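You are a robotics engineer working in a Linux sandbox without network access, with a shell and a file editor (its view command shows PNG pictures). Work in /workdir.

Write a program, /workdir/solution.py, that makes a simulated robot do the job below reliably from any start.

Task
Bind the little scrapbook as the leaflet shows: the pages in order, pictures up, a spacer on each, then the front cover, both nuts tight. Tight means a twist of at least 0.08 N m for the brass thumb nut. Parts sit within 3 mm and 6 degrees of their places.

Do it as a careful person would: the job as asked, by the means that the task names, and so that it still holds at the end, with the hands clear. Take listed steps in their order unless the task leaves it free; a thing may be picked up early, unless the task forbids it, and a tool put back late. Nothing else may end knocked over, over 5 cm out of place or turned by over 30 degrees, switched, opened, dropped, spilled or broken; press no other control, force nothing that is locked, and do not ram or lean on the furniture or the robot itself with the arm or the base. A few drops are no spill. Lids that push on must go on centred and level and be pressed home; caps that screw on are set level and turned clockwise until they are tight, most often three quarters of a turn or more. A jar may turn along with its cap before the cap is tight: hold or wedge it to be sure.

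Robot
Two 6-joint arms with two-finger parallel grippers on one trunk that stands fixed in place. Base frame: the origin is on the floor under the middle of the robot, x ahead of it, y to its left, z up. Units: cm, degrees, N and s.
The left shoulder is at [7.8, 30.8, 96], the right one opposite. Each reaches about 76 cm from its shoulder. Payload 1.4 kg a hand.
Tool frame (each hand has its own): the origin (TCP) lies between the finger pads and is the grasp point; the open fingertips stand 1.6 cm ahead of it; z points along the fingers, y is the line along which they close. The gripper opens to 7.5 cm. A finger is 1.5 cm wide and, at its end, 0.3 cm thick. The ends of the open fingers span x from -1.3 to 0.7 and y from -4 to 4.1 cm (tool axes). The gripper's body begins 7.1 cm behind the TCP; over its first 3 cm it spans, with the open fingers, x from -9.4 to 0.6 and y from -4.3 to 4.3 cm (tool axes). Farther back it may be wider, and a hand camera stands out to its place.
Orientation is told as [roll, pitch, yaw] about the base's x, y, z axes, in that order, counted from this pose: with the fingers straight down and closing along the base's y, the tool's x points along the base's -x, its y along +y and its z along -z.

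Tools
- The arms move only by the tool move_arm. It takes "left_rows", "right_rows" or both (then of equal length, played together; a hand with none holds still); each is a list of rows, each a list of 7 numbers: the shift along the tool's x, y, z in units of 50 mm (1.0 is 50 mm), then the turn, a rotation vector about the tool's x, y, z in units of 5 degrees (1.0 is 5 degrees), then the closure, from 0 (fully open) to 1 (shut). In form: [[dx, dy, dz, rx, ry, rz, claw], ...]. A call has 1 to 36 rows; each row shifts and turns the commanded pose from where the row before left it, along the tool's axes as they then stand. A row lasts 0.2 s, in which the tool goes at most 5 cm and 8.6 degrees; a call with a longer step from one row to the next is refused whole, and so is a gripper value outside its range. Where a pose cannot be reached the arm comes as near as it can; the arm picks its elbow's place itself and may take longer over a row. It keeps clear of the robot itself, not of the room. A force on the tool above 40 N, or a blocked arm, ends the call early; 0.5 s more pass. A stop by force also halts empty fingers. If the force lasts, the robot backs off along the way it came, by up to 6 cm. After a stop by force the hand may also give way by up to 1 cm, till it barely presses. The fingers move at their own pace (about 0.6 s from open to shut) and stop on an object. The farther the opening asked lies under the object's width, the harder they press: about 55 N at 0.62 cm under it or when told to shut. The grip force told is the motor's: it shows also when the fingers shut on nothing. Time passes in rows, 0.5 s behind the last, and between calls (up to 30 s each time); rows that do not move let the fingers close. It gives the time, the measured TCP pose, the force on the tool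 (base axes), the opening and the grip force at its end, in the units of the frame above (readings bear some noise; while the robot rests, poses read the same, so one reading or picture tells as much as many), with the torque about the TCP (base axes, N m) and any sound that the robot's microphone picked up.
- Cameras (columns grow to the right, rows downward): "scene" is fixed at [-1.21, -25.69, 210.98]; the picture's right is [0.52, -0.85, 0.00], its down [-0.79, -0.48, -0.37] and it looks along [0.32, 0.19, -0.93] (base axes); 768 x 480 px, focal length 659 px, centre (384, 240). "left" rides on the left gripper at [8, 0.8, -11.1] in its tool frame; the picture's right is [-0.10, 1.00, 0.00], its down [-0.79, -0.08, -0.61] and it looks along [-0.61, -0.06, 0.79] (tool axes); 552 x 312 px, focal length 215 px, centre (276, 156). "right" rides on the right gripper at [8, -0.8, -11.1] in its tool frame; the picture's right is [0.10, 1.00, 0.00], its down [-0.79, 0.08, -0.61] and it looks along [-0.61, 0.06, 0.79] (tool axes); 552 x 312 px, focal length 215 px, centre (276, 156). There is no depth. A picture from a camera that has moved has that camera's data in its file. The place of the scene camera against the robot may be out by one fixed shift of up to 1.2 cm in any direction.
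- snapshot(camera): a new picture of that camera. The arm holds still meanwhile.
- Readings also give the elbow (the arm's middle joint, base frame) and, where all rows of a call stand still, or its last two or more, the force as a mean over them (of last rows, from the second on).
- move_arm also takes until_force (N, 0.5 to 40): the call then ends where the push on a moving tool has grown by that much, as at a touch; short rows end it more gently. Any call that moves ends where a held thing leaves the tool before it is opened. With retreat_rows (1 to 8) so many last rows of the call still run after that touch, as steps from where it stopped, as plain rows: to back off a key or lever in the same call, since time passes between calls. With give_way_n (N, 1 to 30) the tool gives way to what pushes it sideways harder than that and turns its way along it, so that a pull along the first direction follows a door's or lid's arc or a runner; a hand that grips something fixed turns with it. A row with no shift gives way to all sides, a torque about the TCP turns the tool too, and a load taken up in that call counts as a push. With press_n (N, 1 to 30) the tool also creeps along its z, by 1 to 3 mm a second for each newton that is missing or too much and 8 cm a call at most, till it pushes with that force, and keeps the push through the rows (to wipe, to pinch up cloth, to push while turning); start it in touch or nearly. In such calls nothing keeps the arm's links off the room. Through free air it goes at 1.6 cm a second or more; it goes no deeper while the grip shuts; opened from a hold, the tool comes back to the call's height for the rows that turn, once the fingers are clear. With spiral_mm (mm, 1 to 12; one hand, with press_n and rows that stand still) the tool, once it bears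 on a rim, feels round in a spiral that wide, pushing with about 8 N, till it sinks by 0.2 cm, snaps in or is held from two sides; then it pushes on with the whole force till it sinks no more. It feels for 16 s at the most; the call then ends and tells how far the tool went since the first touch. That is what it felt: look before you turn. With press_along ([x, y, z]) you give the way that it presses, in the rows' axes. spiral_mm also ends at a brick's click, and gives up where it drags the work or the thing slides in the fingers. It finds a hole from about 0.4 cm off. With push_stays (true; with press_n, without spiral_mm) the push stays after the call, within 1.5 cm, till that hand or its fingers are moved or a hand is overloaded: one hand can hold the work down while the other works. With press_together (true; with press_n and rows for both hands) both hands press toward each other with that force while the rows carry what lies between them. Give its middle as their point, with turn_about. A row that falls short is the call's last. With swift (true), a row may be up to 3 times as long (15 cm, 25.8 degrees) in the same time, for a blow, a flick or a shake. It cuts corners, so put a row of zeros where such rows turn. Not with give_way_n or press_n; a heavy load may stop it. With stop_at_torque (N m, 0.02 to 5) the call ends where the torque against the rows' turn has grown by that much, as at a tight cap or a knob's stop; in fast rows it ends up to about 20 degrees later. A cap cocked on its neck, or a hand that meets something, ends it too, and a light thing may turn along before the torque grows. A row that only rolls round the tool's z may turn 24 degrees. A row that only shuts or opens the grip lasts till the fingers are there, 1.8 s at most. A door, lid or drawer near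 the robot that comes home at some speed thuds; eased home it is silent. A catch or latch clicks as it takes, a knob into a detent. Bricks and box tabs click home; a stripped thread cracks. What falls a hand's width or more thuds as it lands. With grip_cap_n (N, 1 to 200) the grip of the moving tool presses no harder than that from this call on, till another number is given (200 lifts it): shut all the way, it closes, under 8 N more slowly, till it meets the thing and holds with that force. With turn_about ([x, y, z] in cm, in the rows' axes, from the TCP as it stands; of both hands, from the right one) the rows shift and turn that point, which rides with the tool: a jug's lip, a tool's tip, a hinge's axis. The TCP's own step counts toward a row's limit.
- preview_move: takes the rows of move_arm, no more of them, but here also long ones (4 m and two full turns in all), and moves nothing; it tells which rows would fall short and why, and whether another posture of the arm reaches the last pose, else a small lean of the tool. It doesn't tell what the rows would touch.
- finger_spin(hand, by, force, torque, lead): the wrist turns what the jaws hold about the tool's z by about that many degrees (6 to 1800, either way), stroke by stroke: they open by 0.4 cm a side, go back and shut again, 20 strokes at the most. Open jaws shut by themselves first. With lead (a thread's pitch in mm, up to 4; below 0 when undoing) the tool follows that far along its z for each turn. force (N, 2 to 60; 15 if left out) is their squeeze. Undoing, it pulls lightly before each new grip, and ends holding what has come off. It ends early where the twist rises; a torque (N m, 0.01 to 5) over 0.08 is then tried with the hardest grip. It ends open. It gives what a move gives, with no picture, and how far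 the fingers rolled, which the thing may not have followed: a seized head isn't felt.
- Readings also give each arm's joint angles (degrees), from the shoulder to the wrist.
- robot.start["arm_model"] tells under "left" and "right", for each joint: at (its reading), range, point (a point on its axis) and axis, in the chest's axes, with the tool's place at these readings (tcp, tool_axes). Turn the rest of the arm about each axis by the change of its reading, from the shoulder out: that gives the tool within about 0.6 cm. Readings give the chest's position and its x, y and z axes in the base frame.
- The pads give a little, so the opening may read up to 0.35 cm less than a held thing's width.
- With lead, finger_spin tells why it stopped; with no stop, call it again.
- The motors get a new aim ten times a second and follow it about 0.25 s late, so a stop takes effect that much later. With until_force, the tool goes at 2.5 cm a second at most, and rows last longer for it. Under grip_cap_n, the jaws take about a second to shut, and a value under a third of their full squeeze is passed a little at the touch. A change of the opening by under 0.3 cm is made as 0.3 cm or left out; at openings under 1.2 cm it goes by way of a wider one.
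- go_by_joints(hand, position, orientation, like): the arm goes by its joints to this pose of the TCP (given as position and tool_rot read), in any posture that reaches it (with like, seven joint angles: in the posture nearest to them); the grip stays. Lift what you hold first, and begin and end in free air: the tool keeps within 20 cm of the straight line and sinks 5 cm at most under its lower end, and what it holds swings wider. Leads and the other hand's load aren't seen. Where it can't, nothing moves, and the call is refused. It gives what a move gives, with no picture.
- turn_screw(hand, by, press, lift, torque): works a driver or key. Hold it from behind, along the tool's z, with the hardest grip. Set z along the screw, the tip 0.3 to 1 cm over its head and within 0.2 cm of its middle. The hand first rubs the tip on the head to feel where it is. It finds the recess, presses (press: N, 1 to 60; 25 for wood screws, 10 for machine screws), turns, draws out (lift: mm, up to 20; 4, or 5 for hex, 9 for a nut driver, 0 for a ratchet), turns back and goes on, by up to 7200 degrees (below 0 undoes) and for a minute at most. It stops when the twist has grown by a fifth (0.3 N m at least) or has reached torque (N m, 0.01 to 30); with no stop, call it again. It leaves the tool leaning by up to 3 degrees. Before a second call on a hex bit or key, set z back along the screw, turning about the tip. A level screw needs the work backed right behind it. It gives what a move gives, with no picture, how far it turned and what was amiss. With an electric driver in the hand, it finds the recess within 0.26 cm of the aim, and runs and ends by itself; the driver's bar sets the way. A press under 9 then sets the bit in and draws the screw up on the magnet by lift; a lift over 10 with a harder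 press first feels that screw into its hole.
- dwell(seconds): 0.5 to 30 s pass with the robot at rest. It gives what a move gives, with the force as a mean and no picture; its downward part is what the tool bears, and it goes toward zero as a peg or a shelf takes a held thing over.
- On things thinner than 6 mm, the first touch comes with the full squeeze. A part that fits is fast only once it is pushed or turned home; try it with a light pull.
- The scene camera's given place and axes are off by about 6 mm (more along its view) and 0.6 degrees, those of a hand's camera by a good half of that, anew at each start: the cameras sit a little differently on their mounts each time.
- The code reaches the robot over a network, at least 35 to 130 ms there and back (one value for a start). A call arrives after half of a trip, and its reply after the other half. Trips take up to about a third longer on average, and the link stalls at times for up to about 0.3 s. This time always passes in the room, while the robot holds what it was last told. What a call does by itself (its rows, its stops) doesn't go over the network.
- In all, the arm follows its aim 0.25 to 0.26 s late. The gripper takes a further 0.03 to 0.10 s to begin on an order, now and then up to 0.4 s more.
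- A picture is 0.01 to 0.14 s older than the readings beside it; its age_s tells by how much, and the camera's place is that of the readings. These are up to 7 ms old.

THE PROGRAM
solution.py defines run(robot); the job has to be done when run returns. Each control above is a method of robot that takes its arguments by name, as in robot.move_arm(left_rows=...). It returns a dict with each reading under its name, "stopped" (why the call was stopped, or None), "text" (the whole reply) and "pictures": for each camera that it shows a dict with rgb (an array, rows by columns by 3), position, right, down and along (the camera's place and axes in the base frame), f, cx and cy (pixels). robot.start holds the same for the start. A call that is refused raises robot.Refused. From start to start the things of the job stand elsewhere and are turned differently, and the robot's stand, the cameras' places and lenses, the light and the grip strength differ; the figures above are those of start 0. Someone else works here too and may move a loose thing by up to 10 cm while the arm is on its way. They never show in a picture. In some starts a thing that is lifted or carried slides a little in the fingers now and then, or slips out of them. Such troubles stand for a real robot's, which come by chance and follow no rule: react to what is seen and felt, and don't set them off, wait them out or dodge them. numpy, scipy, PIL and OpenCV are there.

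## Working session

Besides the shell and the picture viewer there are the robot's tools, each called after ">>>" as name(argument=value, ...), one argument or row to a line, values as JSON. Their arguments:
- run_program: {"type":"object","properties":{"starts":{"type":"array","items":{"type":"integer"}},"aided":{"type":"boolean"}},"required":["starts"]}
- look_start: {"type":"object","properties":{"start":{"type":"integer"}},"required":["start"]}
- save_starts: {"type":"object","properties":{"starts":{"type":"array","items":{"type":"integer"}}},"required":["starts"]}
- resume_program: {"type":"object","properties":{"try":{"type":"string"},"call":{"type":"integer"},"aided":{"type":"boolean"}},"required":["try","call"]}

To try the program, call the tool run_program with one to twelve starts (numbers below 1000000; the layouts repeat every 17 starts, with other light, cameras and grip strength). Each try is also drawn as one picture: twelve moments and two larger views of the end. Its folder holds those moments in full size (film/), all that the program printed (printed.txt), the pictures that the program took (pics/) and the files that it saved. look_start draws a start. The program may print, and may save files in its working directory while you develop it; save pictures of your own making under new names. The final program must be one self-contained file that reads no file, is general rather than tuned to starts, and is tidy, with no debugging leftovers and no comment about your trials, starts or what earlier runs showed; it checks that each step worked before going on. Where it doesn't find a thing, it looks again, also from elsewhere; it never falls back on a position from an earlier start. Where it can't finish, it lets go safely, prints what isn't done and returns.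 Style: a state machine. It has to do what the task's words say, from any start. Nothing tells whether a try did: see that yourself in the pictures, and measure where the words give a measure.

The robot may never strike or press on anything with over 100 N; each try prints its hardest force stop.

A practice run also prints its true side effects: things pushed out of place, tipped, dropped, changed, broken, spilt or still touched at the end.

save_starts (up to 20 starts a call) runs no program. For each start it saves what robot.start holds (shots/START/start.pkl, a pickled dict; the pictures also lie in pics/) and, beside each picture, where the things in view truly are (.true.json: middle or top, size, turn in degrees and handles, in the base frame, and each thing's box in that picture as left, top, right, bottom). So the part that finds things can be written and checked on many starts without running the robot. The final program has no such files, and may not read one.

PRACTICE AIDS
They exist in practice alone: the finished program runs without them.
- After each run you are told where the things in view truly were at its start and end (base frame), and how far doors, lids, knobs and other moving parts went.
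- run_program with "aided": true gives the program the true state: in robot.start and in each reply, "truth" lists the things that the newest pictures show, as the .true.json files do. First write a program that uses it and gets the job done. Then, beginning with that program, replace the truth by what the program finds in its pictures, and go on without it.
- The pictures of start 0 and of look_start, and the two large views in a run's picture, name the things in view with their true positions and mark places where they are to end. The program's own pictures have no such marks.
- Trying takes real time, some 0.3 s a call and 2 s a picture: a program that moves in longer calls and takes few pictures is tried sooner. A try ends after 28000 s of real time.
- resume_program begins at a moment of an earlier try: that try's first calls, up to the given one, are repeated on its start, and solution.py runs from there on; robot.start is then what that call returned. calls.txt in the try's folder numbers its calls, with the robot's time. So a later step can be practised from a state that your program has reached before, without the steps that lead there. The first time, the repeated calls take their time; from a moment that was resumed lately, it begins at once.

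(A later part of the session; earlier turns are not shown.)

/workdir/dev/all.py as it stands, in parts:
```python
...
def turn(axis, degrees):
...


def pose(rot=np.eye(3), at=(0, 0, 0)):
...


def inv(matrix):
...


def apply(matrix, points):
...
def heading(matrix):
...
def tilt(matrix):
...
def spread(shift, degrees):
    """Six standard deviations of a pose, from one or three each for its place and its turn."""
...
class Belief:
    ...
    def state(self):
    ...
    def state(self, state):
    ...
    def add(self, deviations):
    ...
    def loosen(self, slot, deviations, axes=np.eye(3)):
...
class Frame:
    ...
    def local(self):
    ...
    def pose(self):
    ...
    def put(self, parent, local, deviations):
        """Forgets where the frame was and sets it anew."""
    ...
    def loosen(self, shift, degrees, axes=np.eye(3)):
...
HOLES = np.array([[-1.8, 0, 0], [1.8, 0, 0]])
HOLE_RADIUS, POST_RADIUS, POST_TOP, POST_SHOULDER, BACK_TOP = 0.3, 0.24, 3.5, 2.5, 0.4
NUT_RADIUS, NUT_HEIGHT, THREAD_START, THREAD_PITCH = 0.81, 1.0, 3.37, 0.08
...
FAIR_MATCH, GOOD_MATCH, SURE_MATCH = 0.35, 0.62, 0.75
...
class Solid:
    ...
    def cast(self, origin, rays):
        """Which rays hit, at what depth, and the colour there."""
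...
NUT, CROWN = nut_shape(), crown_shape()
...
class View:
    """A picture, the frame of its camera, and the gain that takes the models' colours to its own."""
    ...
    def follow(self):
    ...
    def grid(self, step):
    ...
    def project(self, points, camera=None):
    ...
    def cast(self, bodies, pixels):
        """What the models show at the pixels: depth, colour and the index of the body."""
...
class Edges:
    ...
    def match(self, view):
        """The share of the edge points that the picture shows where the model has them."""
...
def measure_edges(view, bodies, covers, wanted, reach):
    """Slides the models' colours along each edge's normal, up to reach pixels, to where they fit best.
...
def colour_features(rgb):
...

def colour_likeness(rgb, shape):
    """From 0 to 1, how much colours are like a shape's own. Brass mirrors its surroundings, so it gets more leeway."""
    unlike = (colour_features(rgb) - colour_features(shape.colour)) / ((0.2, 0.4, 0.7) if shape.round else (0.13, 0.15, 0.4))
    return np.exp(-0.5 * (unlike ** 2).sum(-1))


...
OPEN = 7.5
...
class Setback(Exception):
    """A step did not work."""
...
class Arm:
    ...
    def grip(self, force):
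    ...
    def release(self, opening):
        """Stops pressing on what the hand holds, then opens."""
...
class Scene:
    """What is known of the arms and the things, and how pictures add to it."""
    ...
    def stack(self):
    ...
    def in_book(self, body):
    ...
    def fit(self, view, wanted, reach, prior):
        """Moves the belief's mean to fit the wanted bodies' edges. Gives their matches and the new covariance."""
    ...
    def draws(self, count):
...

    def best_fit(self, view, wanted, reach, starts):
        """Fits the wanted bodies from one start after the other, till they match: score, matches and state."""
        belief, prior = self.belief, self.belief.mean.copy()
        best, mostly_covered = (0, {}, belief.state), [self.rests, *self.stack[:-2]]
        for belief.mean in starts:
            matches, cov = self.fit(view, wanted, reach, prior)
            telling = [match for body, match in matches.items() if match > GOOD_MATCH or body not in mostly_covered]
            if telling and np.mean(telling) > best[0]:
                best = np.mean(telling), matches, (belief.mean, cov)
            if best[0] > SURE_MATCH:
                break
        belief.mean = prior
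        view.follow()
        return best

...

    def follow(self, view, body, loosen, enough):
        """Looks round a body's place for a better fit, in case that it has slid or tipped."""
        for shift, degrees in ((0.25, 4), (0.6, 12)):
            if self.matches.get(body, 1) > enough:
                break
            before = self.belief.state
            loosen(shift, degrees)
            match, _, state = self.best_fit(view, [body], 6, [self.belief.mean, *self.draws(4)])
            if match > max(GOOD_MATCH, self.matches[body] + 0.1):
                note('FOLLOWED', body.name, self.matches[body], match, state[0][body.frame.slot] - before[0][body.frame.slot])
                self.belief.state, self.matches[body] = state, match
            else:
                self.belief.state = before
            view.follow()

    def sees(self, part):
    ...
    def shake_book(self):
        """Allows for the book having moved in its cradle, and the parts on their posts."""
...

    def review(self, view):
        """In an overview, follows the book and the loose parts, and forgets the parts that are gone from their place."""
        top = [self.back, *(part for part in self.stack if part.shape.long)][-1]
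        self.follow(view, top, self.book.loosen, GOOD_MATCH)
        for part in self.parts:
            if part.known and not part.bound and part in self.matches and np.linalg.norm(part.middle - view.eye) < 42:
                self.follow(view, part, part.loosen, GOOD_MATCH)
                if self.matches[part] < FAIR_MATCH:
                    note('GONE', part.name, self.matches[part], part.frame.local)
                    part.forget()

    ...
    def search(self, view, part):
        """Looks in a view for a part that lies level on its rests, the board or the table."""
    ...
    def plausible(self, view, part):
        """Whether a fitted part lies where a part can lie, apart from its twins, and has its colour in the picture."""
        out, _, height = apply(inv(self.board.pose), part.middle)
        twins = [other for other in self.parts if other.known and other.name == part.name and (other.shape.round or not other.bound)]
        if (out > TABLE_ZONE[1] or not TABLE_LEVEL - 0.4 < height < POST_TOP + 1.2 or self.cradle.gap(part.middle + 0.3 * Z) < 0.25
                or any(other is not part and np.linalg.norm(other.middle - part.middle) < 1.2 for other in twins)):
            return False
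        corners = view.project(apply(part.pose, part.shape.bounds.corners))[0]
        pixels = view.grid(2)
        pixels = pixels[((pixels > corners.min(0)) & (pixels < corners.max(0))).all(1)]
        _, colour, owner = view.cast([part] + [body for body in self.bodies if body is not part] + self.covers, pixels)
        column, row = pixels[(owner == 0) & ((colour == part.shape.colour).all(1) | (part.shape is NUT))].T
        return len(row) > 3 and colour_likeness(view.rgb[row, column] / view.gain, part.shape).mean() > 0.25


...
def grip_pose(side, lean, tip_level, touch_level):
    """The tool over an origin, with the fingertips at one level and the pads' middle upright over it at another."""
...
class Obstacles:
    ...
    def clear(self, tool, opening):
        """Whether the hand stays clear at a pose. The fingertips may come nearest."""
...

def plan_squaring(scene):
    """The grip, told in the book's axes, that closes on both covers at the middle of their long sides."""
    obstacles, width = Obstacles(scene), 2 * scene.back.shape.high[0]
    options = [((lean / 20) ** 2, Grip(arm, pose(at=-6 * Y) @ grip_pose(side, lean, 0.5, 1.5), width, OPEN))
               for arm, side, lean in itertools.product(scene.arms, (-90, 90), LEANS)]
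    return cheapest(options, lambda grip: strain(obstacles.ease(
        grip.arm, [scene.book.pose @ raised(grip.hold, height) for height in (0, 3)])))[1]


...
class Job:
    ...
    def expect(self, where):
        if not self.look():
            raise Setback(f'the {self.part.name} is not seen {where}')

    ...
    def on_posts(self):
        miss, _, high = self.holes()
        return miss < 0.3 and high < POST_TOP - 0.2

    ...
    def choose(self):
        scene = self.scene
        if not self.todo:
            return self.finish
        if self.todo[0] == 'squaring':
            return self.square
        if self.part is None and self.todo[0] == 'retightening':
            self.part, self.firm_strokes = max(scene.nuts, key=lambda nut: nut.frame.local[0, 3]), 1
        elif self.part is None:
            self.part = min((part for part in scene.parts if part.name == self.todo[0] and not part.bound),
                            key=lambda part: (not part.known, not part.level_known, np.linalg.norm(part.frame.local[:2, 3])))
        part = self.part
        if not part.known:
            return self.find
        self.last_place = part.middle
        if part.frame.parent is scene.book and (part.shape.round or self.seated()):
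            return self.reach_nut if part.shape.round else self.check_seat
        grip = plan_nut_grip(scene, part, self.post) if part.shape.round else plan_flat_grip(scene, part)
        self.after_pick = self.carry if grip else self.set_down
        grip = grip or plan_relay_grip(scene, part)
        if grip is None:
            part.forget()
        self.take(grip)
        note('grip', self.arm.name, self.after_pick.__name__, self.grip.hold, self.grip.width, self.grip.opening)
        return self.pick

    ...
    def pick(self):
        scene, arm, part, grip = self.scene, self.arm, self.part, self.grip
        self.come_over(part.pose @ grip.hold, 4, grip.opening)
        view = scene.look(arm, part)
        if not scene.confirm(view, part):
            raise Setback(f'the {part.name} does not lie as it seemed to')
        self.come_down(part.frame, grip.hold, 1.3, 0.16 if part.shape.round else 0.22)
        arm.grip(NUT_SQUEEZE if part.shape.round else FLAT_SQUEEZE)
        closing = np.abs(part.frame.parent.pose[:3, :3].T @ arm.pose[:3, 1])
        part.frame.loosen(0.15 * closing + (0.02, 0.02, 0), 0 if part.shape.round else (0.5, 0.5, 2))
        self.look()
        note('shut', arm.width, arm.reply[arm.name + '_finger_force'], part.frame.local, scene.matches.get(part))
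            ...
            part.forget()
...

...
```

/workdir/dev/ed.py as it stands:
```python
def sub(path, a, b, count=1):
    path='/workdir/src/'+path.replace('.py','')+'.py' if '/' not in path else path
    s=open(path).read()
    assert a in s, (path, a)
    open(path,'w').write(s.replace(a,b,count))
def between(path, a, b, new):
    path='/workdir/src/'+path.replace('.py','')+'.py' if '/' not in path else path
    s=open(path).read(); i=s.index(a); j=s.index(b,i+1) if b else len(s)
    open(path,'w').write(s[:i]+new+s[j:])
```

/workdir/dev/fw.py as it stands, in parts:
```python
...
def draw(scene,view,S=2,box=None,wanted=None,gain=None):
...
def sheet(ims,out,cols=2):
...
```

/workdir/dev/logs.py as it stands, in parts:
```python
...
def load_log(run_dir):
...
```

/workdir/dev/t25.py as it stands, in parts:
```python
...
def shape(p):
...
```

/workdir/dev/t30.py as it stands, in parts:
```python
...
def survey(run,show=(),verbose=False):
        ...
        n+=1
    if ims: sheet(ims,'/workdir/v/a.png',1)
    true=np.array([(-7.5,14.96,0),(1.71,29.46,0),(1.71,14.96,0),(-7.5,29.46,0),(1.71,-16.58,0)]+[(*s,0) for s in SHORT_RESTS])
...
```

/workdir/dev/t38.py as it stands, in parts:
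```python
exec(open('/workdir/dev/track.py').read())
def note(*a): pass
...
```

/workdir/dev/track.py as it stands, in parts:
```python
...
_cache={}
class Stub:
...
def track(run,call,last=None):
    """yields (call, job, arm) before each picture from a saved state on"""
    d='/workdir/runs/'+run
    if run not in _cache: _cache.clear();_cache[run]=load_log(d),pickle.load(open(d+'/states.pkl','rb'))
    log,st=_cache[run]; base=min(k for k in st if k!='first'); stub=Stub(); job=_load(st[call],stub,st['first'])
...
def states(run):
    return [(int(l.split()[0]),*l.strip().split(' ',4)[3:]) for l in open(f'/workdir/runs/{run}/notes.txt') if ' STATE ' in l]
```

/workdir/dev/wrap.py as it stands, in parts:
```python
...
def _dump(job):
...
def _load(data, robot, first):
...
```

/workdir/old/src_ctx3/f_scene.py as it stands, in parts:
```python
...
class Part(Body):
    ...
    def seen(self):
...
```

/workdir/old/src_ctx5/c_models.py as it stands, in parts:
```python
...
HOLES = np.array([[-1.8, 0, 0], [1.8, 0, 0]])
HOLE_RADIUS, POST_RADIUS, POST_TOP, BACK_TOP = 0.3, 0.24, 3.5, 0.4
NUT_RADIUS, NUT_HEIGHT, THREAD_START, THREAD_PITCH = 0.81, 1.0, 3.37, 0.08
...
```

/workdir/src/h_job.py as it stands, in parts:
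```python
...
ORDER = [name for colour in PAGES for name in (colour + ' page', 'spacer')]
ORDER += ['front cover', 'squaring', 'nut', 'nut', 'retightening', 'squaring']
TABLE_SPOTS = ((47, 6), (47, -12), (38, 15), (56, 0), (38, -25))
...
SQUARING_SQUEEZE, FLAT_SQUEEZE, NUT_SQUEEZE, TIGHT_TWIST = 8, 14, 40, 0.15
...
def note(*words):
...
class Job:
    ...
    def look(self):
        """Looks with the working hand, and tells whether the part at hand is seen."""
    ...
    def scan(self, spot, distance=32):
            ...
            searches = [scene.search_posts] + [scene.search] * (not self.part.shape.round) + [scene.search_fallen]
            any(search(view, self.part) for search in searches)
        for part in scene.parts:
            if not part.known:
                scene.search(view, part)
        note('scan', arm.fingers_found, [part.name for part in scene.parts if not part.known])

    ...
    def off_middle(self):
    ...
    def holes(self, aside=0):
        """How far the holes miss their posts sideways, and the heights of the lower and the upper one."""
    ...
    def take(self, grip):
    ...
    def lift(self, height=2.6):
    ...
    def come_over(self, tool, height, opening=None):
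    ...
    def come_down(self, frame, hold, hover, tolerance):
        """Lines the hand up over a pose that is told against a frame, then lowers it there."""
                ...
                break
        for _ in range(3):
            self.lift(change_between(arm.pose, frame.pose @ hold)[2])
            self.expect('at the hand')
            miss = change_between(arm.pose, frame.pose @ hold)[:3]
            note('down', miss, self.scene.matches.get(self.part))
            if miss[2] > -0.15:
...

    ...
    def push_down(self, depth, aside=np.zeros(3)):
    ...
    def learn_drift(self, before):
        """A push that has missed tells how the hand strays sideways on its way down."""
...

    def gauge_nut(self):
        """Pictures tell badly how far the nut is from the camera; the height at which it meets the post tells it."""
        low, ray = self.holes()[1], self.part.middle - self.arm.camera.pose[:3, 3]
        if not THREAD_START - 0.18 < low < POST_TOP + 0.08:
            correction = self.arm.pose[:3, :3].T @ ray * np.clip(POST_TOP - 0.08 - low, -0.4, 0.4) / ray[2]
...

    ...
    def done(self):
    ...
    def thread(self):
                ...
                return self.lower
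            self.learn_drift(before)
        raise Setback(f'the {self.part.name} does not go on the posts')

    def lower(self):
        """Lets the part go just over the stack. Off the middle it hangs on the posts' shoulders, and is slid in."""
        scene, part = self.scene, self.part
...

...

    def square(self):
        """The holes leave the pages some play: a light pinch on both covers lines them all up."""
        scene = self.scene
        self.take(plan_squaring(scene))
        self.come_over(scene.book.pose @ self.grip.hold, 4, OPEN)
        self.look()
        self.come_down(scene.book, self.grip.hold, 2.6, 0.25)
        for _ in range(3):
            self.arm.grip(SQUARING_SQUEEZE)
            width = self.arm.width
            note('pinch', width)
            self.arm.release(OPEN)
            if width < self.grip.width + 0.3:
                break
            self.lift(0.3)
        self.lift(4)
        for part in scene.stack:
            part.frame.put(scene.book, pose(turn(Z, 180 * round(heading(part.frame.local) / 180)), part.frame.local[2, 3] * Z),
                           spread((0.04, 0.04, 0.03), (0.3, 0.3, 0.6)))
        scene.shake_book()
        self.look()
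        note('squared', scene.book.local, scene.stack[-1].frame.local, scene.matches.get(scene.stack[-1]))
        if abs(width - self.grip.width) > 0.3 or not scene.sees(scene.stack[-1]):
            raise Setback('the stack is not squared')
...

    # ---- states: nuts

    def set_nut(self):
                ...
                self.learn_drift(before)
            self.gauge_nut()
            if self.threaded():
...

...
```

```bash
cd /workdir && cp -r src old/src_ctx6 && cat dev/fw.py | cut -c1-220 | head -40; cat dev/logs.py | cut -c1-200; nproc
```

```text
import glob,pickle,time,sys,os
src=''.join(open(f).read() for f in sorted(glob.glob('/workdir/src/*.py')))
exec(compile(src,'/workdir/dev/all.py','exec'))
open('/workdir/dev/all.py','w').write(src)
np.set_printoptions(precision=2,suppress=True,linewidth=170)
def draw(scene,view,S=2,box=None,wanted=None,gain=None):
    g=gain or 1.3/view.gain.mean()
    im=cv2.resize(np.clip(view.rgb[:,:,::-1]*g,0,255).astype('uint8'),None,fx=S,fy=S,interpolation=cv2.INTER_CUBIC)
    view.follow()
    for e in measure_edges(view,scene.bodies,scene.covers,wanted or scene.bodies,2):
        uv=view.project(apply(e.body.pose,e.local))[0]
        for u,w,r in zip(uv,e.trust,e.misses(view)):
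            cv2.circle(im,tuple(np.round(((u+.5)*S-.5)*8).astype(int)),8 if S<4 else 12,(255,0,0) if w<.25 else (0,255,0) if abs(r)<.5 else (0,0,255),-1,cv2.LINE_AA,3)
    return im if box is None else im[box[1]*S:box[3]*S,box[0]*S:box[2]*S]
def sheet(ims,out,cols=2):
    ims=list(ims)
    while len(ims)%cols: ims.append(ims[0]*0)
    cv2.imwrite(out,np.vstack([np.hstack(ims[i:i+cols]) for i in range(0,len(ims),cols)]))
def rel(T): return np.r_[T[:3,3],np.degrees(Rotation.from_matrix(T[:3,:3]).as_rotvec())]
def palette(scene,view,acc):
    pix=np.stack(np.meshgrid(*(np.arange(s) for s in view.size)),-1)
    B=scene.bodies+scene.covers
    d,c,o=view.cast(B,pix);c=np.nan_to_num(c,nan=-1).reshape(*pix.shape[:2],3);o=o.reshape(pix.shape[:2])
    key=o*1e7+c@[1,256,65536.]/100
    for k in np.unique(key):
        m=cv2.erode((key==k).astype('uint8'),np.ones((3,3)))>0
        if m.sum()<12 or c[m][0][0]<0: continue
        acc.setdefault((B[o[m][0]].name,tuple(c[m][0].round().astype(int).tolist())),[]).append(np.median(view.rgb[m],0)/view.gain)
def show_palette(acc):
    for k,v in sorted(acc.items()):
        v=np.array(v);f=colour_features(v);print(k,len(v),np.median(v,0).round(),'sd',f.std(0),'range',np.exp(f[:,2].min()-np.median(f[:,2])).round(2),np.exp(f[:,2].max()-np.median(f[:,2])).round(2))
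import pickle,cv2
def load_log(run_dir):
    log=pickle.load(open(f'{run_dir}/log.pkl','rb'))
    for e in log:
        for p in ((e['res'] or {}).get('pictures') or {}).values():
            if p['rgb'].ndim<3: p['rgb']=cv2.imdecode(p['rgb'],1)
    return log
2
```

```bash
cd /workdir && cat > dev/replay.py <<'E'
"""replay(run, call, name): runs the state saved at that call on the logged replies"""
exec(open('/workdir/dev/track.py').read())
class End(Exception): pass
class Replay:
    Refused=type('Refused',(Exception,),{})
    def __init__(s,log,i): s.log,s.i=log,i
    def __getattr__(s,n):
        def f(**k):
            s.i+=1
            if s.i>=len(s.log) or s.log[s.i]['name']!=n: raise End()
            if s.log[s.i]['res'] is None: raise s.Refused()
            return s.log[s.i]['res']
        return f
def replay(run,call):
    d='/workdir/runs/'+run
    if run not in _cache: _cache.clear();_cache[run]=load_log(d),pickle.load(open(d+'/states.pkl','rb'))
    log,st=_cache[run]; r=Replay(log,call); job=_load(st[call],r,st['first']); return job,r
def truth_near(log,c,scene,part):
    """est - truth of the part's middle, both against the back cover"""
    def T(i):
        t=(log[i]['res'] or {}).get('truth') or [];return t['things'] if isinstance(t,dict) else t
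    back=None
    for i in range(c,0,-1):
        b=[x for x in T(i) if 'back' in x['name']]
        if b: back=b[0];break
    if back is None: return None
    key=part.name.split()[0];est=apply(inv(scene.book.pose),part.middle)
    org=np.array([back['centre'][0],back['centre'][1]+4.72,75.4])
    c=[(np.array(x['centre'])-org,x['tilt']) for x in T(c) if key in x['name']]
    if not c: return None
    p,t=min(c,key=lambda q:np.linalg.norm(q[0]-est));return est-p,min(tilt(scene.in_book(part)),180-tilt(scene.in_book(part)))-min(t,180-t)
E
cat > dev/t42.py <<'E'
exec(open('/workdir/dev/replay.py').read())
cases=[]
orig=Scene.follow
def hook(self,view,body,loosen,enough):
    if self.matches.get(body,1)<=enough and body in self.parts and not body.bound:
        cases.append((run,r.i,_dump(job),self.parts.index(body),enough,view.gain.copy()))
    return orig(self,view,body,loosen,enough)
Scene.follow=hook
for run in sys.argv[2:]:
    N=[l.split() for l in open(f'/workdir/runs/{run}/notes.txt')]
    keys=sorted({int(w[0]) for w in N if len(w)>2 and w[2]=='STATE'})
    want=sorted({max(k for k in keys if k<int(w[0])) for w in N if len(w)>2 and (w[2]=='FOLLOWED' or 'not seen' in ' '.join(w) or 'does not lie' in ' '.join(w)) and int(w[0])>16})
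    for k in want:
        job,r=replay(run,k)
        try: job.state()
        except (End,Setback,r.Refused): pass
    print(run,len(cases),flush=True)
pickle.dump(cases,open(sys.argv[1],'wb'))
E
(OMP_NUM_THREADS=1 timeout 550 python3 dev/t42.py dev/follow_a.pkl 029_start200022 029_start200023 &
OMP_NUM_THREADS=1 timeout 550 python3 dev/t42.py dev/follow_b.pkl 029_start200029 029_start200032; wait)
```

```text
029_start200022 7
029_start200029 10
029_start200032 12
029_start200023 21
```

```bash
cd /workdir && cat > dev/t43.py <<'E'
exec(open('/workdir/dev/replay.py').read())
def likeness(self,view,part):
    corners = view.project(apply(part.pose, part.shape.bounds.corners))[0]
    pixels = view.grid(2)
    pixels = pixels[((pixels > corners.min(0)) & (pixels < corners.max(0))).all(1)]
    _, colour, owner = view.cast([part] + [body for body in self.bodies if body is not part] + self.covers, pixels)
    column, row = pixels[(owner == 0) & ((colour == part.shape.colour).all(1) | (part.shape is NUT))].T
    return colour_likeness(view.rgb[row, column] / view.gain, part.shape).mean() if len(row)>3 else 0
def count(sc,view,part):
    view.follow();e=measure_edges(view,sc.bodies,sc.covers,[part],2)
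    return (int(round(e[0].match(view)*len(e[0].trust))),len(e[0].trust)) if e else (0,0)
for run,c,data,idx,enough,gain in pickle.load(open(sys.argv[1],'rb')):
    d='/workdir/runs/'+run
    if run not in _cache: _cache.clear();_cache[run]=load_log(d),pickle.load(open(d+'/states.pkl','rb'))
    log,st=_cache[run];job=_load(data,Stub(),st['first']);sc=job.scene;part=sc.parts[idx]
    name=log[c]['args']['camera'];arm=sc.arms[name=='right'];view=View(log[c]['res']['pictures'][name],arm.camera);view.gain=gain
    def show():
        t=truth_near(log,c,sc,part);n=count(sc,view,part)
        return f"{n[0]}/{n[1]} L{likeness(sc,view,part):.2f} e{np.linalg.norm(t[0]) if t else -1:.2f}"
    out=[show()];before=sc.belief.state;seen=set()
    for shift,deg in ((.25,4),(.6,12)):
        sc.belief.state=before;part.loosen(shift,deg);prior=sc.belief.mean.copy();loose=sc.belief.state
        for s in [prior,*sc.draws(6)]:
            sc.belief.state=loose;sc.belief.mean=s.copy();m,_=sc.fit(view,[part],6,prior)
            if m.get(part,0)>.6:
                k=tuple((part.middle/.2).round())
                if k not in seen: seen.add(k);out.append(show())
    print(run[-2:],c,part.name[:5],'H' if part.held else '-',' | '.join(out[:6]).replace('0.','.'),flush=True)
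E
(OMP_NUM_THREADS=1 python3 dev/t43.py dev/follow_a.pkl > v/a.txt & OMP_NUM_THREADS=1 python3 dev/t43.py dev/follow_b.pkl > v/b.txt; wait); cat v/a.txt v/b.txt
```

```text
22 129 space H 25/74 L.04 e.27 | 50/67 L.03 e.21 | 59/70 L.04 e.25 | 53/69 L.04 e.15
22 131 space H 44/72 L.05 e.25 | 66/71 L.03 e.03 | 47/64 L.03 e.17
22 198 space H 8/74 L.04 e.30 | 69/73 L.02 e.12 | 70/74 L.02 e.15 | 66/72 L.02 e.04
22 452 nut - 0/44 L.00 e9.24
22 480 nut - 29/40 L.40 e.09 | 30/40 L.41 e.08
22 482 nut - 21/30 L.18 e.14 | 18/26 L.18 e.11 | 19/30 L.18 e.13
22 484 nut H 15/30 L.19 e.16 | 17/31 L.19 e.16
23 213 space H 37/70 L.35 e.30 | 46/71 L.35 e.34 | 55/70 L.46 e.58
23 217 space H 11/70 L.48 e.57 | 37/51 L.26 e.63 | 38/60 L.29 e.34 | 34/61 L.31 e.32 | 52/66 L.68 e.37
23 219 space H 23/51 L.30 e.61 | 35/53 L.37 e.66 | 47/70 L.66 e.41 | 30/55 L.72 e.29
23 221 space H 21/46 L.63 e.72 | 33/50 L.49 e.64 | 31/52 L.51 e.63 | 40/68 L.56 e.42 | 37/52 L.17 e.68
23 223 space H 18/52 L.44 e.62 | 31/48 L.32 e.69 | 46/70 L.63 e.34
23 247 space H 23/59 L.65 e.35 | 38/62 L.62 e.25 | 50/59 L.70 e.24 | 26/35 L.10 e.19 | 42/57 L.07 e.49
23 249 space H 42/70 L.54 e.25 | 49/71 L.60 e.27 | 60/72 L.68 e.08 | 48/71 L.59 e.69 | 56/70 L.64 e.80 | 47/65 L.66 e.43
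23 307 pink  - 70/160 L.27 e.37 | 95/148 L.30 e.38 | 121/167 L.28 e.47 | 122/160 L.42 e.14 | 101/151 L.30 e.51 | 33/82 L.19 e.95
23 331 pink  - 70/105 L.32 e.40 | 77/84 L.36 e.64 | 49/59 L.41 e.71 | 55/85 L.25 e.53
23 403 space - 29/62 L.48 e.09 | 39/41 L.57 e.22 | 40/45 L.55 e.20 | 37/40 L.56 e.22 | 20/25 L.48 e.31
23 421 space - 20/29 L.24 e.24 | 22/30 L.24 e.25 | 15/23 L.22 e.22
23 425 space - 12/26 L.10 e.26 | 21/33 L.08 e.25
23 443 front H 57/111 L.10 e.55 | 103/110 L.11 e.47 | 96/108 L.11 e.46 | 62/101 L.11 e.73
23 711 nut - 14/23 L.47 e1.09 | 16/24 L.48 e1.10 | 14/18 L.47 e.93
29 223 pink  - 69/134 L.42 e.46 | 129/132 L.53 e.03 | 89/127 L.49 e.09
29 258 space - 19/53 L.35 e.45 | 25/37 L.17 e.40 | 35/49 L.05 e.20 | 55/61 L.91 e.92 | 45/72 L.74 e1.17
29 270 space - 51/67 L.82 e.88 | 54/69 L.83 e.84 | 54/70 L.82 e.84
29 272 space - 51/68 L.84 e.88 | 56/71 L.85 e.85 | 31/52 L.72 e.62
29 276 space - 48/69 L.85 e.88 | 63/71 L.83 e.85 | 49/66 L.83 e.86
29 287 space - 10/54 L.34 e.05 | 17/22 L.66 e.13 | 23/44 L.50 e.64
29 547 nut - 30/39 L.27 e.11 | 30/39 L.26 e.16 | 30/39 L.26 e.17
29 549 nut - 28/39 L.24 e.14 | 30/39 L.25 e.12
29 553 nut - 28/39 L.24 e.13 | 24/39 L.24 e.31 | 29/39 L.24 e.12
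29 555 nut - 23/31 L.16 e.12 | 21/29 L.16 e.12
32 219 space - 45/71 L.38 e.21 | 45/70 L.38 e.31 | 63/74 L.38 e.28 | 49/72 L.38 e.43
32 291 space - 48/72 L.46 e.20 | 59/72 L.46 e.16 | 58/72 L.46 e.18 | 48/69 L.43 e.75
```

```bash
cd /workdir && cat > dev/t44.py <<'E'
exec(open('/workdir/dev/replay.py').read())
ims=[]
for run,c,data,idx,enough,gain in pickle.load(open('dev/follow_a.pkl','rb')):
    if (run[-2:],c) not in (('23',213),('22',129),('22',198),('23',443)): continue
    d='/workdir/runs/'+run
    if run not in _cache: _cache.clear();_cache[run]=load_log(d),pickle.load(open(d+'/states.pkl','rb'))
    log,st=_cache[run];job=_load(data,Stub(),st['first']);sc=job.scene;part=sc.parts[idx]
    name=log[c]['args']['camera'];arm=sc.arms[name=='right'];view=View(log[c]['res']['pictures'][name],arm.camera);view.gain=gain
    u=view.project(apply(part.pose,0*Z))[0].round().astype(int);box=(u[0]-60,u[1]-28,u[0]+60,u[1]+28)
    im=draw(sc,view,6,box,[part]);cv2.putText(im,f'{run[-2:]} {c}',(5,20),0,.6,(0,255,255),2);ims.append(im)
sheet(ims,'/workdir/v/a.png',2)
E
python3 dev/t44.py
```

```text
(no output)
```

View /workdir/v/a.png

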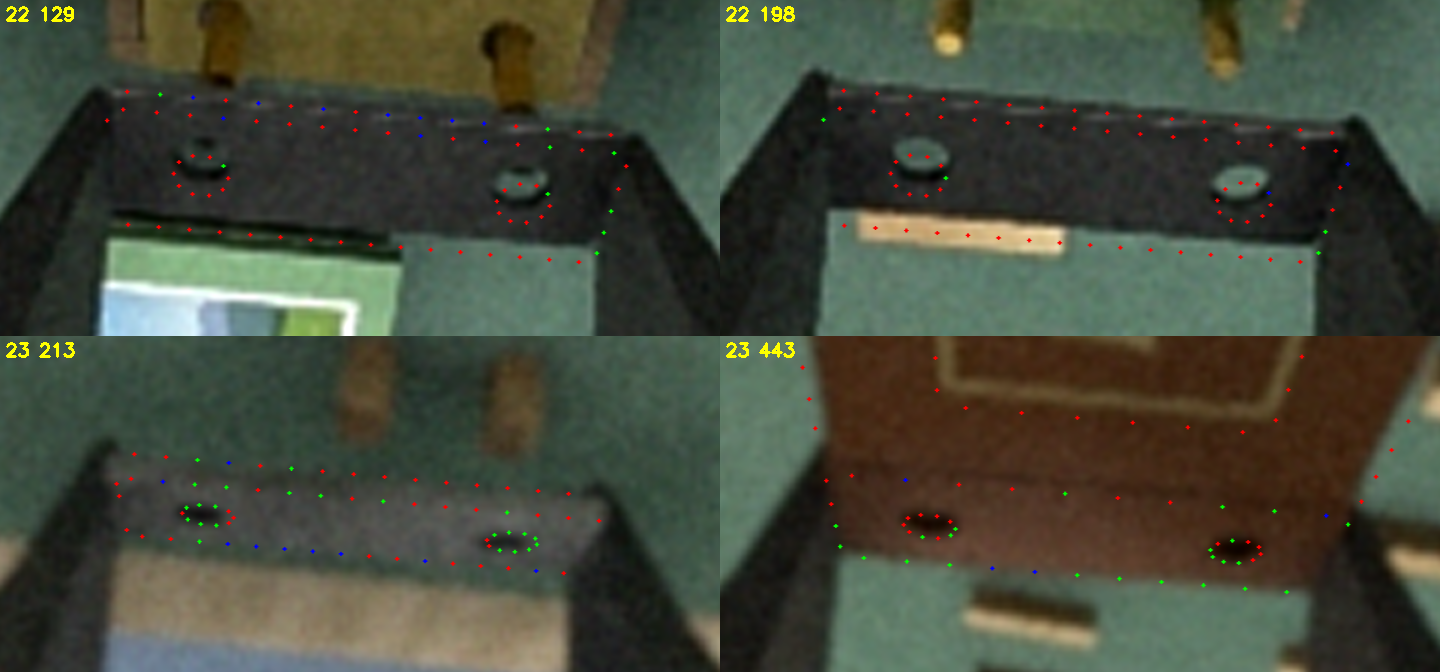

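```bash
cd /workdir && for r in runs/029* runs/026_start2000{25,30,34}; do grep -E "released|FOLLOWED" $r/notes.txt | awk '/FOLLOWED/{f=$1} /released/{printf "%s%s ", $NF, (f==$1?"f":"")}'; echo; done; grep -h "FOUND" runs/029*/notes.txt | awk '$1>20' | cut -c1-110 | head -30
```

```text
1.00 0.79 0.94 0.77 0.95 0.99 0.92 0.96 0.94 
0.98 0.94 0.96 0.94 0.84 0.87 0.75 0.79 0.94 
0.99 1.00 0.99 0.87 0.93 0.98 0.90 0.70f 1.00 
0.99 0.94 0.97 0.98 0.96 0.98 0.97 0.98 0.83 
1.00 0.98 0.95 1.00 0.94 0.98 0.99 0.97 0.93 
1.00 0.90 0.96 0.94 0.89 0.97 0.97 0.95 0.93 
1.00 1.00 0.99 0.98 0.98 0.79f 0.99 1.00 0.91 
458 810s FOUND nut 0.92 [-5.12 -29.64 -0.57 2.94 -6.14 0.39] 6.88 19
458 810s FOUND nut 0.96 [-5.11 -29.62 -0.69 3.66 -5.48 0.32] 6.65 19
463 819s FOUND nut 1.00 [-5.04 -29.58 -1.30 -4.63 3.79 7.65] 5.96 19
314 485s FOUND pink page 0.99 [0.13 0.06 2.31 6.52 10.65 2.22] 3.62 12
338 547s FOUND pink page 0.98 [0.01 0.05 1.80 2.45 10.34 2.08] 0.75 12
410 681s FOUND spacer 0.65 [7.87 -45.61 -0.90 10.94 6.63 0.51] 11.28 11
413 693s FOUND spacer 0.92 [-0.10 -0.06 2.07 3.55 3.88 0.42] 4.50 6
233 322s FOUND pink page 0.90 [-0.10 0.10 1.56 0.46 0.71 -1.43] 3.95 12
265 377s FOUND spacer 1.00 [0.15 -0.03 2.41 -1.98 -0.40 0.35] 1.62 6
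395 631s FOUND nut 0.94 [1.78 0.02 3.28 -0.25 -0.17 -0.00] 1.43 6
529 917s FOUND nut 0.91 [-10.62 -5.45 -0.10 66.62 57.28 -6.36] 88.34 19
529 917s FOUND nut 0.84 [-10.58 -5.46 -0.15 85.98 24.76 25.51] 89.04 19
545 948s FOUND nut 0.90 [-10.50 -5.58 -0.37 83.04 27.33 28.89] 86.51 19
568 997s FOUND nut 1.00 [-10.65 -6.06 -0.73 0.65 1.29 -0.22] 1.64 19
568 997s FOUND nut 1.00 [-10.50 -6.18 -0.93 -3.21 -3.26 0.06] 4.40 19
531 904s FOUND nut 0.95 [-10.81 -6.01 -0.62 -5.22 8.33 0.81] 9.87 19
531 904s FOUND nut 0.98 [-10.75 -5.99 -0.77 -6.57 7.60 1.03] 10.11 19
```

```bash
cd /workdir && python3 dev/tr.py 029_start200029 486 600 nut | sed 's/| nut 51.[0-9] 9.[0-9] 78.[0-9] y[-0-9]* t0/|/; s/\b0\././g' | cut -c1-140 | grep -vE "hover|down \[" | head -50
```

```text
487 851s back [.05 -.05 .34] [1.81 -.02 2.76] .69 | nut 50.4 -35.5 74.0 y5 t180
489 853s back [.02 .02 .13] [1.81 -.02 2.76] .78 | nut 50.4 -35.5 74.0 y5 t180
490 855s twist 2.48 1.51 True -.14 | nut 50.4 -35.5 74.0 y5 t180
494 858s tight 13 | nut 50.4 -35.5 74.0 y5 t180
494 858s holes [.01 -.02 2.74] .00 .75 -1.60 | nut 50.4 -35.5 74.0 y5 t180
495 864s grip right carry [-.48 -.27 1.98 -38.29 145.63 10.29] 1.63 4.03 | nut 50.4 -35.5 74.0 y5 t180
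498 868s merit .98 1.08 | nut 50.4 -35.5 74.0 y5 t180
498 868s SETBACK the nut does not lie as it seemed to | nut 50.4 -35.5 74.0 y5 t180
507 879s merit .98 1.08 | nut 50.4 -35.5 74.0 y5 t180
515 888s shut 1.51 35.80 [.98 -45.25 -.84 -179.95 .06 -.04] .94 | nut 50.5 -35.5 74.0 y5 t180
517 889s lifted 1.51 [.06 -.04 .10 .15 .54 -.30] .87 | nut 49.9 -35.3 74.7 y5 t179
517 889s set down 16.46 [-10.25 -6.45 .07 50.04 -121.10 -109.72] | nut 49.9 -35.3 74.7 y5 t179
529 917s FOUND nut .91 [-10.62 -5.45 -.10 66.62 57.28 -6.36] 88.34 19 | nut 39.3 3.7 75.2 y-147 t90
529 917s FOUND nut .84 [-10.58 -5.46 -.15 85.98 24.76 25.51] 89.04 19 | nut 39.3 3.7 75.2 y-147 t90
535 932s merit .98 1.03 | nut 39.3 3.7 75.2 y-147 t90
535 932s SETBACK the nut does not lie as it seemed to | nut 39.3 3.7 75.2 y-147 t90
545 948s merit .86 .91 | nut 39.3 3.7 75.2 y-147 t90
545 948s FOUND nut .90 [-10.50 -5.58 -.37 83.04 27.33 28.89] 86.51 19 | nut 39.3 3.7 75.2 y-147 t90
547 952s FOLLOWED nut .69 .79 [-.07 .08 -.00 .00 .00 .02] | nut 39.3 3.7 75.2 y-147 t90
549 956s FOLLOWED nut .69 .79 [.06 -.12 -.00 -.00 -.00 .01] | nut 39.3 3.7 75.2 y-147 t90
555 966s shut 1.51 35.20 [-9.84 -6.39 -.19 -86.64 -29.16 30.10] .69 | nut 39.3 3.7 75.2 y-143 t90
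557 971s lifted 1.51 [-.04 .07 .21 -.09 .09 -.08] .77 | nut 38.7 4.2 76.4 y-144 t88
557 971s set down 5.23 [-10.58 -6.05 -.81 -8.96 5.14 -59.13] | nut 38.7 4.2 76.4 y-144 t88
568 997s FOUND nut 1.00 [-10.65 -6.06 -.73 .65 1.29 -.22] 1.64 19 | nut 39.0 3.5 74.9 y90 t0
568 997s FOUND nut 1.00 [-10.50 -6.18 -.93 -3.21 -3.26 .06] 4.40 19 | nut 39.0 3.5 74.9 y90 t0
572 1010s grip left carry [-.08 -.05 2.08 -51.25 172.52 .01] 1.63 4.03 | nut 39.0 3.5 74.9 y90 t0
575 1015s merit .93 1.03 | nut 39.0 3.5 74.9 y90 t0
587 1031s shut 1.51 37.00 [-10.54 -6.09 -1.01 -.06 -.01 -3.19] .58 | nut 39.0 3.6 74.9 y90 t0
589 1033s lifted 1.51 [.00 .02 -.11 -.13 .14 .09] .64 | nut 38.4 4.0 75.8 y90 t2
594 1040s holes [-.02 .04 3.97] .00 .80 .60 | nut 47.7 9.8 79.9 y126 t0
594 1040s push 1.20 [.00 .00 .00] | nut 47.7 9.8 79.9 y126 t0
596 1042s holes [.03 .05 3.27] .00 .75 3.70 | nut 47.7 9.7 79.3 y126 t0
597 1048s twist 180.20 1.51 False .08 | nut 47.7 9.7 79.2 y-54 t0
598 1048s holes [-.01 -.02 3.24] .00 1.00 2.50 | nut 47.7 9.7 79.2 y-54 t0
600 1051s strokes left (60.0, -120.0) 5.00 [-1.80 .00 3.37 .00 .00 .00] | nut 47.7 9.7 79.2 y-54 t0
```

```bash
cd /workdir && for r in runs/029*; do awk '/ STATE /{st=$4} st=="thread"&&/push/{p=($4=="0.60")?"b":"a"} st=="thread"&&/holes/&&p{gsub(/[\[\]]/,"");printf "%s%.2f/%.2f/%.0f ", p, $6-$7/2, sqrt($4*$4+$5*$5), $9; p=""} /STATE lower/{printf "| "}' $r/notes.txt | sed 's/0\././g'; echo; done
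```

```text
a2.69/.07/0 | a2.56/.06/1 | a2.77/.02/1 | a2.48/.06/0 | a3.46/.11/6 a3.53/.14/4 a2.68/.07/0 | a3.58/.16/8 a2.83/.04/-0 | a2.83/.07/-0 | a3.04/.05/-0 | a3.48/.16/5 a2.70/.04/1 | 
a2.75/.10/1 | a2.98/.00/1 b2.36/.04/2 | a3.45/.12/4 a2.82/.10/0 | a3.25/.07/2 b3.23/.08/4 a2.82/.05/0 | a3.44/.11/4 a2.75/.01/1 | a3.83/.00/5 b3.84/.01/8 a3.90/.10/5 b3.92/.23/7 a3.38/.09/5 a3.29/.19/3 b3.28/.22/7 a2.90/.02/1 | a3.47/.16/4 a3.08/.09/1 b2.61/.10/1 | | | a3.51/.14/6 a3.50/.17/7 a3.47/.07/4 a2.99/.09/1 | | a2.95/.08/1 b2.44/.19/1 | 
a2.74/.09/0 | a2.68/.06/1 | a2.60/.05/1 | a2.52/.04/1 | a3.06/.03/1 | a3.01/.04/1 b2.19/.08/1 | a3.05/.08/1 | a2.96/.17/0 | | a2.92/.06/1 | 
a3.48/.16/4 a2.89/.04/-0 | a3.19/.12/2 b2.58/.11/1 | a3.07/.11/1 b2.61/.11/2 | a3.02/.06/0 b2.45/.05/1 | a3.51/.16/5 a2.76/.04/1 | a3.41/.11/1 a2.67/.01/0 | a3.42/.11/6 a2.82/.08/0 | a3.41/.10/1 a2.93/.11/1 | a3.12/.07/1 | 
```

```bash
cd /workdir && python3 - <<'E'
exec(open('/workdir/dev/ed.py').read())
sub('f_scene','''    def best_fit(self, view, wanted, reach, starts):''','''    def best_fit(self, view, wanted, reach, starts, enough=SURE_MATCH):''')
sub('f_scene','''            if best[0] > SURE_MATCH:
                break
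        belief.mean = prior''','''            if best[0] > enough:
                break
        belief.mean = prior''')
sub('f_scene','''    def follow(self, view, body, loosen, enough):
        """Looks round a body's place for a better fit, in case that it has slid or tipped."""
        for shift, degrees in ((0.25, 4), (0.6, 12)):''','''    def follow(self, view, body, loosen, enough, least=GOOD_MATCH):
        """Looks round a body's place for a better fit, in case that it has slid or tipped: the farther off, the better."""
        for shift, degrees, gain in ((0.25, 4, 0.1), (0.6, 12, 0.25)):''')
sub('f_scene','''[self.belief.mean, *self.draws(4)])
            if match > max(GOOD_MATCH, self.matches[body] + 0.1):''','''[self.belief.mean, *self.draws(8)], 0.88)
            if match > max(least, self.matches[body] + gain):''')
sub('f_scene','''    def review(self, view):
        """In an overview, follows the book and the loose parts, and forgets the parts that are gone from their place."""
        top = [self.back, *(part for part in self.stack if part.shape.long)][-1]
        self.follow(view, top, self.book.loosen, GOOD_MATCH)
''','''    def follow_book(self, view):
        """In an overview, makes sure of the book's place by the uppermost of its large parts."""
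        top = [self.back, *(part for part in self.stack if part.shape.long)][-1]
        self.follow(view, top, lambda shift, degrees: self.book.loosen((shift, shift, 0.2 * shift), (0.3, 0.3, degrees)),
                    GOOD_MATCH, SURE_MATCH)

    def review(self, view):
        """In an overview, follows the loose parts, and forgets those that are gone from their place."""
''')
sub('h_job','''            any(search(view, self.part) for search in searches)
''','''            any(search(view, self.part) for search in searches)
        if self.part is None or self.part.known or self.part.shape.round:
            scene.follow_book(view)
''')
sub('h_job','''    def gauge_nut(self):
        """Pictures tell badly how far the nut is from the camera; the height at which it meets the post tells it."""
        low, ray = self.holes()[1], self.part.middle - self.arm.camera.pose[:3, 3]
        if not THREAD_START - 0.18 < low < POST_TOP + 0.08:''','''    def gauge(self, lowest, highest):
        """Pictures tell badly how far a held part is from the camera; the height at which it meets a post tells it."""
        low, ray = self.holes()[1], self.part.middle - self.arm.camera.pose[:3, 3]
        if not lowest < low < highest:''')
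sub('h_job','self.gauge_nut()','self.gauge(THREAD_START - 0.18, POST_TOP + 0.08)')
sub('h_job','''            self.learn_drift(before)
        raise Setback(f'the {self.part.name} does not go''','''            self.learn_drift(before)
            self.gauge(0, POST_TOP + 0.2)
        raise Setback(f'the {self.part.name} does not go''')
sub('h_job','''        """Lets the part go just over the stack. Off the middle it hangs on the posts' shoulders, and is slid in."""''','''        """Lets the part go just over the stack."""''')
sub('h_job','''        for _ in range(3):
            if not max(goal + 0.25, POST_SHOULDER - 0.15) < self.holes()[1] < POST_SHOULDER + 0.2:
                break
            self.push_down(0.1, -2 * self.off_middle())
''','')
sub('c_models','HOLE_RADIUS, POST_RADIUS, POST_TOP, POST_SHOULDER, BACK_TOP = 0.3, 0.24, 3.5, 2.5, 0.4','HOLE_RADIUS, POST_RADIUS, POST_TOP, BACK_TOP = 0.3, 0.24, 3.5, 0.4')
sub('h_job',"ORDER += ['front cover', 'squaring', 'nut', 'nut', 'retightening', 'squaring']","ORDER += ['front cover', 'nut', 'nut', 'retightening', 'squaring']")
s=open('src/h_job.py').read();a=s.index('    def square(self):');b=s.index('    # ---- states: nuts')
s=s[:a]+'''    def square(self):
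        """The holes leave the pages some play: a light pinch on their long sides lines them all up."""
        scene, front = self.scene, self.scene.stack[-1]
        self.take(plan_squaring(scene, 0.65 + 0.12 * (self.setbacks % 3)))
        self.come_over(scene.book.pose @ self.grip.hold, 4, OPEN)
        self.look()
        self.come_down(scene.book, self.grip.hold, 2.4, 0.2)
        self.arm.grip(SQUARING_SQUEEZE)
        closed = abs(self.arm.width - self.grip.width) < 0.3
        note('pinch', self.arm.width)
        self.arm.release(OPEN)
        self.lift(4)
        for part in scene.stack:
            part.frame.put(scene.book, pose(turn(Z, 180 * round(heading(part.frame.local) / 180)), part.frame.local[2, 3] * Z),
                           spread((0.04, 0.04, 0.03), (0.3, 0.3, 1.2)))
        scene.shake_book()
        scene.look(self.arm, front)
        note('squared', scene.book.local, front.frame.local, scene.matches.get(front))
        if not closed or not scene.sees(front) or abs(apply(inv(scene.book.pose), front.middle)[0]) > 0.15:
            raise Setback('the stack is not squared')
        return self.done()

'''+s[b:]
open('src/h_job.py','w').write(s)
sub('g_plan','''def plan_squaring(scene):
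    """The grip, told in the book's axes, that closes on both covers at the middle of their long sides."""''','''def plan_squaring(scene, tip_level):
    """The grip, told in the book's axes, that closes on the long sides of the stack."""''')
sub('g_plan','pose(at=-6 * Y) @ grip_pose(side, lean, 0.5, 1.5)','pose(at=-7 * Y) @ grip_pose(side, lean, tip_level, 1.6)')
E
grep -n "POST_SHOULDER" src/*.py; cat dev/build.sh; ls dev/*.py | tr '\n' ' '; cat dev/t26.py | cut -c1-200 | head -20
```

```text
#!/bin/bash
# build.sh [extra.py] : development build
cd /workdir; cat src/*.py $1 dev/wrap.py > solution.py; python -m py_compile solution.py && wc -l solution.py
dev/all.py dev/crops.py dev/ed.py dev/events.py dev/fw.py dev/h1.py dev/kin.py dev/lib0.py dev/lib1.py dev/logs.py dev/nutcrops.py dev/ov.py dev/reach.py dev/replay.py dev/sheet.py dev/t1.py dev/t10.py dev/t11.py dev/t12.py dev/t13.py dev/t14.py dev/t15.py dev/t16.py dev/t17.py dev/t18.py dev/t19.py dev/t2.py dev/t20.py dev/t21.py dev/t22.py dev/t23.py dev/t24.py dev/t25.py dev/t26.py dev/t27.py dev/t28.py dev/t29.py dev/t3.py dev/t30.py dev/t31.py dev/t32.py dev/t33.py dev/t34.py dev/t35.py dev/t36.py dev/t37.py dev/t38.py dev/t4.py dev/t40.py dev/t41.py dev/t42.py dev/t43.py dev/t44.py dev/t5.py dev/t6.py dev/t7.py dev/t8.py dev/t9.py dev/tr.py dev/track.py dev/vis0.py dev/wrap.py dev/x.py dev/x_nut.py dev/x_prof.py exec(open('/workdir/dev/fw.py').read())
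class R: start=pickle.load(open('shots/2/start.pkl','rb'))
def g2s(g,part=None):
    if g is None: return 'NONE'
    T=(part.pose if part else np.eye(4))@g.hold
    z=T[:3,2]; rot=T@pose(FINGERS_DOWN)
    return f'{g.arm.name[0]} h{heading(rot):.0f} l{tilt(rot):.0f} o{g.opening:.1f}'
for bx,by in [(47,-15),(52,-5),(47,-5),(47,-10),(47,5),(52,-10),(37,5),(47,0)]:
    sc=Scene(R); sc.board_known=True
    sc.board.put(None,pose(at=(bx+2.5,by+4.7,75.4)),np.zeros(6))
    pos=[(-7.5,14.96),(1.71,29.46),(1.71,14.96),(-7.5,29.46),(1.71,-16.58)]+SHORT_RESTS
    for p,xy in zip(sc.parts,pos): p.frame.put(sc.board,pose(at=(*xy,0)),np.zeros(6))
    a,b=sc.nuts
    a.frame.put(sc.board,pose(at=(1.7,-32,-1)),np.zeros(6));b.frame.put(sc.board,pose(at=(1.7,-37,-1)),np.zeros(6))
    out=f'{bx},{by}: ';t=time.time()
    for i in (0,5,1,6,2,7,3,8,4):
        p=sc.parts[i];t0=time.time();g=plan_flat_grip(sc,p);dt=time.time()-t0
        c=plan_threading(sc,Obstacles(sc,p),g.arm,p,g.hold) if g else (0,None)
        out+=f'\n  {p.name[:6]} {g2s(g,p)} cost {c[0]:.1f} {rel(c[1])[3:].round() if g else 0} {dt:.1f}s'
        p.frame.put(sc.book,pose(at=sc.stack_top*Z),np.zeros(6));p.bound=True
```

```bash
cd /workdir && python3 - <<'E'
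exec(open('/workdir/dev/ed.py').read())
sub('h_job','return miss < 0.3 and high < POST_TOP - 0.2','return miss < 0.3 and high < POST_TOP - 0.35')
E
cat > dev/t45.py <<'E'
exec(open('/workdir/dev/replay.py').read())
def L(self,view,part):
    corners = view.project(apply(part.pose, part.shape.bounds.corners))[0]
    pixels = view.grid(2)
    pixels = pixels[((pixels > corners.min(0)) & (pixels < corners.max(0))).all(1)]
    _, colour, owner = view.cast([part] + [body for body in self.bodies if body is not part] + self.covers, pixels)
    column, row = pixels[(owner == 0) & ((colour == part.shape.colour).all(1) | (part.shape is NUT))].T
    if len(row)<4: return '-'
    f=np.median(colour_features(view.rgb[row, column] / view.gain),0)-colour_features(part.shape.colour)
    return f'{colour_likeness(view.rgb[row, column] / view.gain, part.shape).mean():.2f}({f[0]:.2f},{f[1]:.2f},{f[2]:.1f})'
for run in sys.argv[1:]:
    out=[];S=states(run)
    for k,s,nm in S:
        if s=='check_seat' and nm=='spacer' or s=='pick' and nm=='spacer' and len(out)<2:
            for c,job,arm in track(run,k):
                try: view=job.scene.look(arm,job.part)
                except Setback: break
                out.append(s[0]+':'+L(job.scene,view,job.part));break
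    print(run[-6:],' '.join(out).replace('0.','.'),flush=True)
E
(OMP_NUM_THREADS=1 python3 dev/t45.py 029_start200022 029_start200023 026_start200025 > v/a.txt & OMP_NUM_THREADS=1 python3 dev/t45.py 029_start200029 029_start200032 026_start200030 026_start200034 > v/b.txt; wait); cat v/a.txt v/b.txt
```

```text
200022 p:.92(-.03,-.01,-.0) c:.09(-.02,-.03,-.9) c:.15(-.01,-.05,-.8) c:.21(-.03,-.04,-.7) c:.11(-.03,-.03,-.8)
200023 p:.92(-.03,-.01,.0) c:.76(-.03,-.01,-.2) c:.76(-.03,-.01,-.2) c:.77(-.04,-.01,-.2) c:.53(-.04,-.02,-.4) c:.28(-.02,-.02,-.6)
200025 p:.88(-.04,-.01,-.1) c:.39(-.02,-.02,-.5) c:.01(.09,-.63,-.7) c:.44(-.03,-.02,-.5) c:.36(-.04,-.03,-.5) c:.41(-.02,-.01,-.5)
200029 p:.90(-.02,-.01,-.1) c:.58(-.02,-.01,-.4) c:.38(-.01,-.01,-.6) c:.88(-.02,-.01,-.1) c:.86(-.05,-.02,-.0) c:.55(-.01,-.02,-.3)
200032 p:.93(-.03,.00,.0) c:.78(-.03,-.01,-.2) c:.83(-.04,-.01,-.1) c:.82(-.02,-.00,-.2) c:.86(-.02,-.00,-.1)
200030 p:.88(-.04,-.01,-.1) c:.63(-.03,-.02,-.3) c:.56(-.03,-.02,-.4) c:.50(-.04,-.02,-.4) c:.42(-.03,-.03,-.5)
200034 p:.93(-.03,-.00,-.1) c:.63(-.03,-.01,-.4) c:.11(.08,-.32,-.6) c:.80(-.04,-.01,-.2) c:.06(-.20,-.27,-1.3) c:.37(-.04,-.02,-.5)
```

```bash
cd /workdir && python3 - <<'E'
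exec(open('/workdir/dev/ed.py').read())
sub('d_vision','def colour_likeness(rgb, shape):','def colour_likeness(rgb, shape, shading=0.4):')
sub('d_vision','(0.2, 0.4, 0.7) if shape.round else (0.13, 0.15, 0.4))','(0.2, 0.4, 0.7) if shape.round else (0.13, 0.15, shading))')
sub('f_scene','colour_likeness(view.rgb[row, column] / view.gain, part.shape).mean() > 0.25','colour_likeness(view.rgb[row, column] / view.gain, part.shape, 0.65).mean() > 0.25')
E
echo > dev/x.py; dev/build.sh dev/x.py
```

```text
2068 solution.py
```

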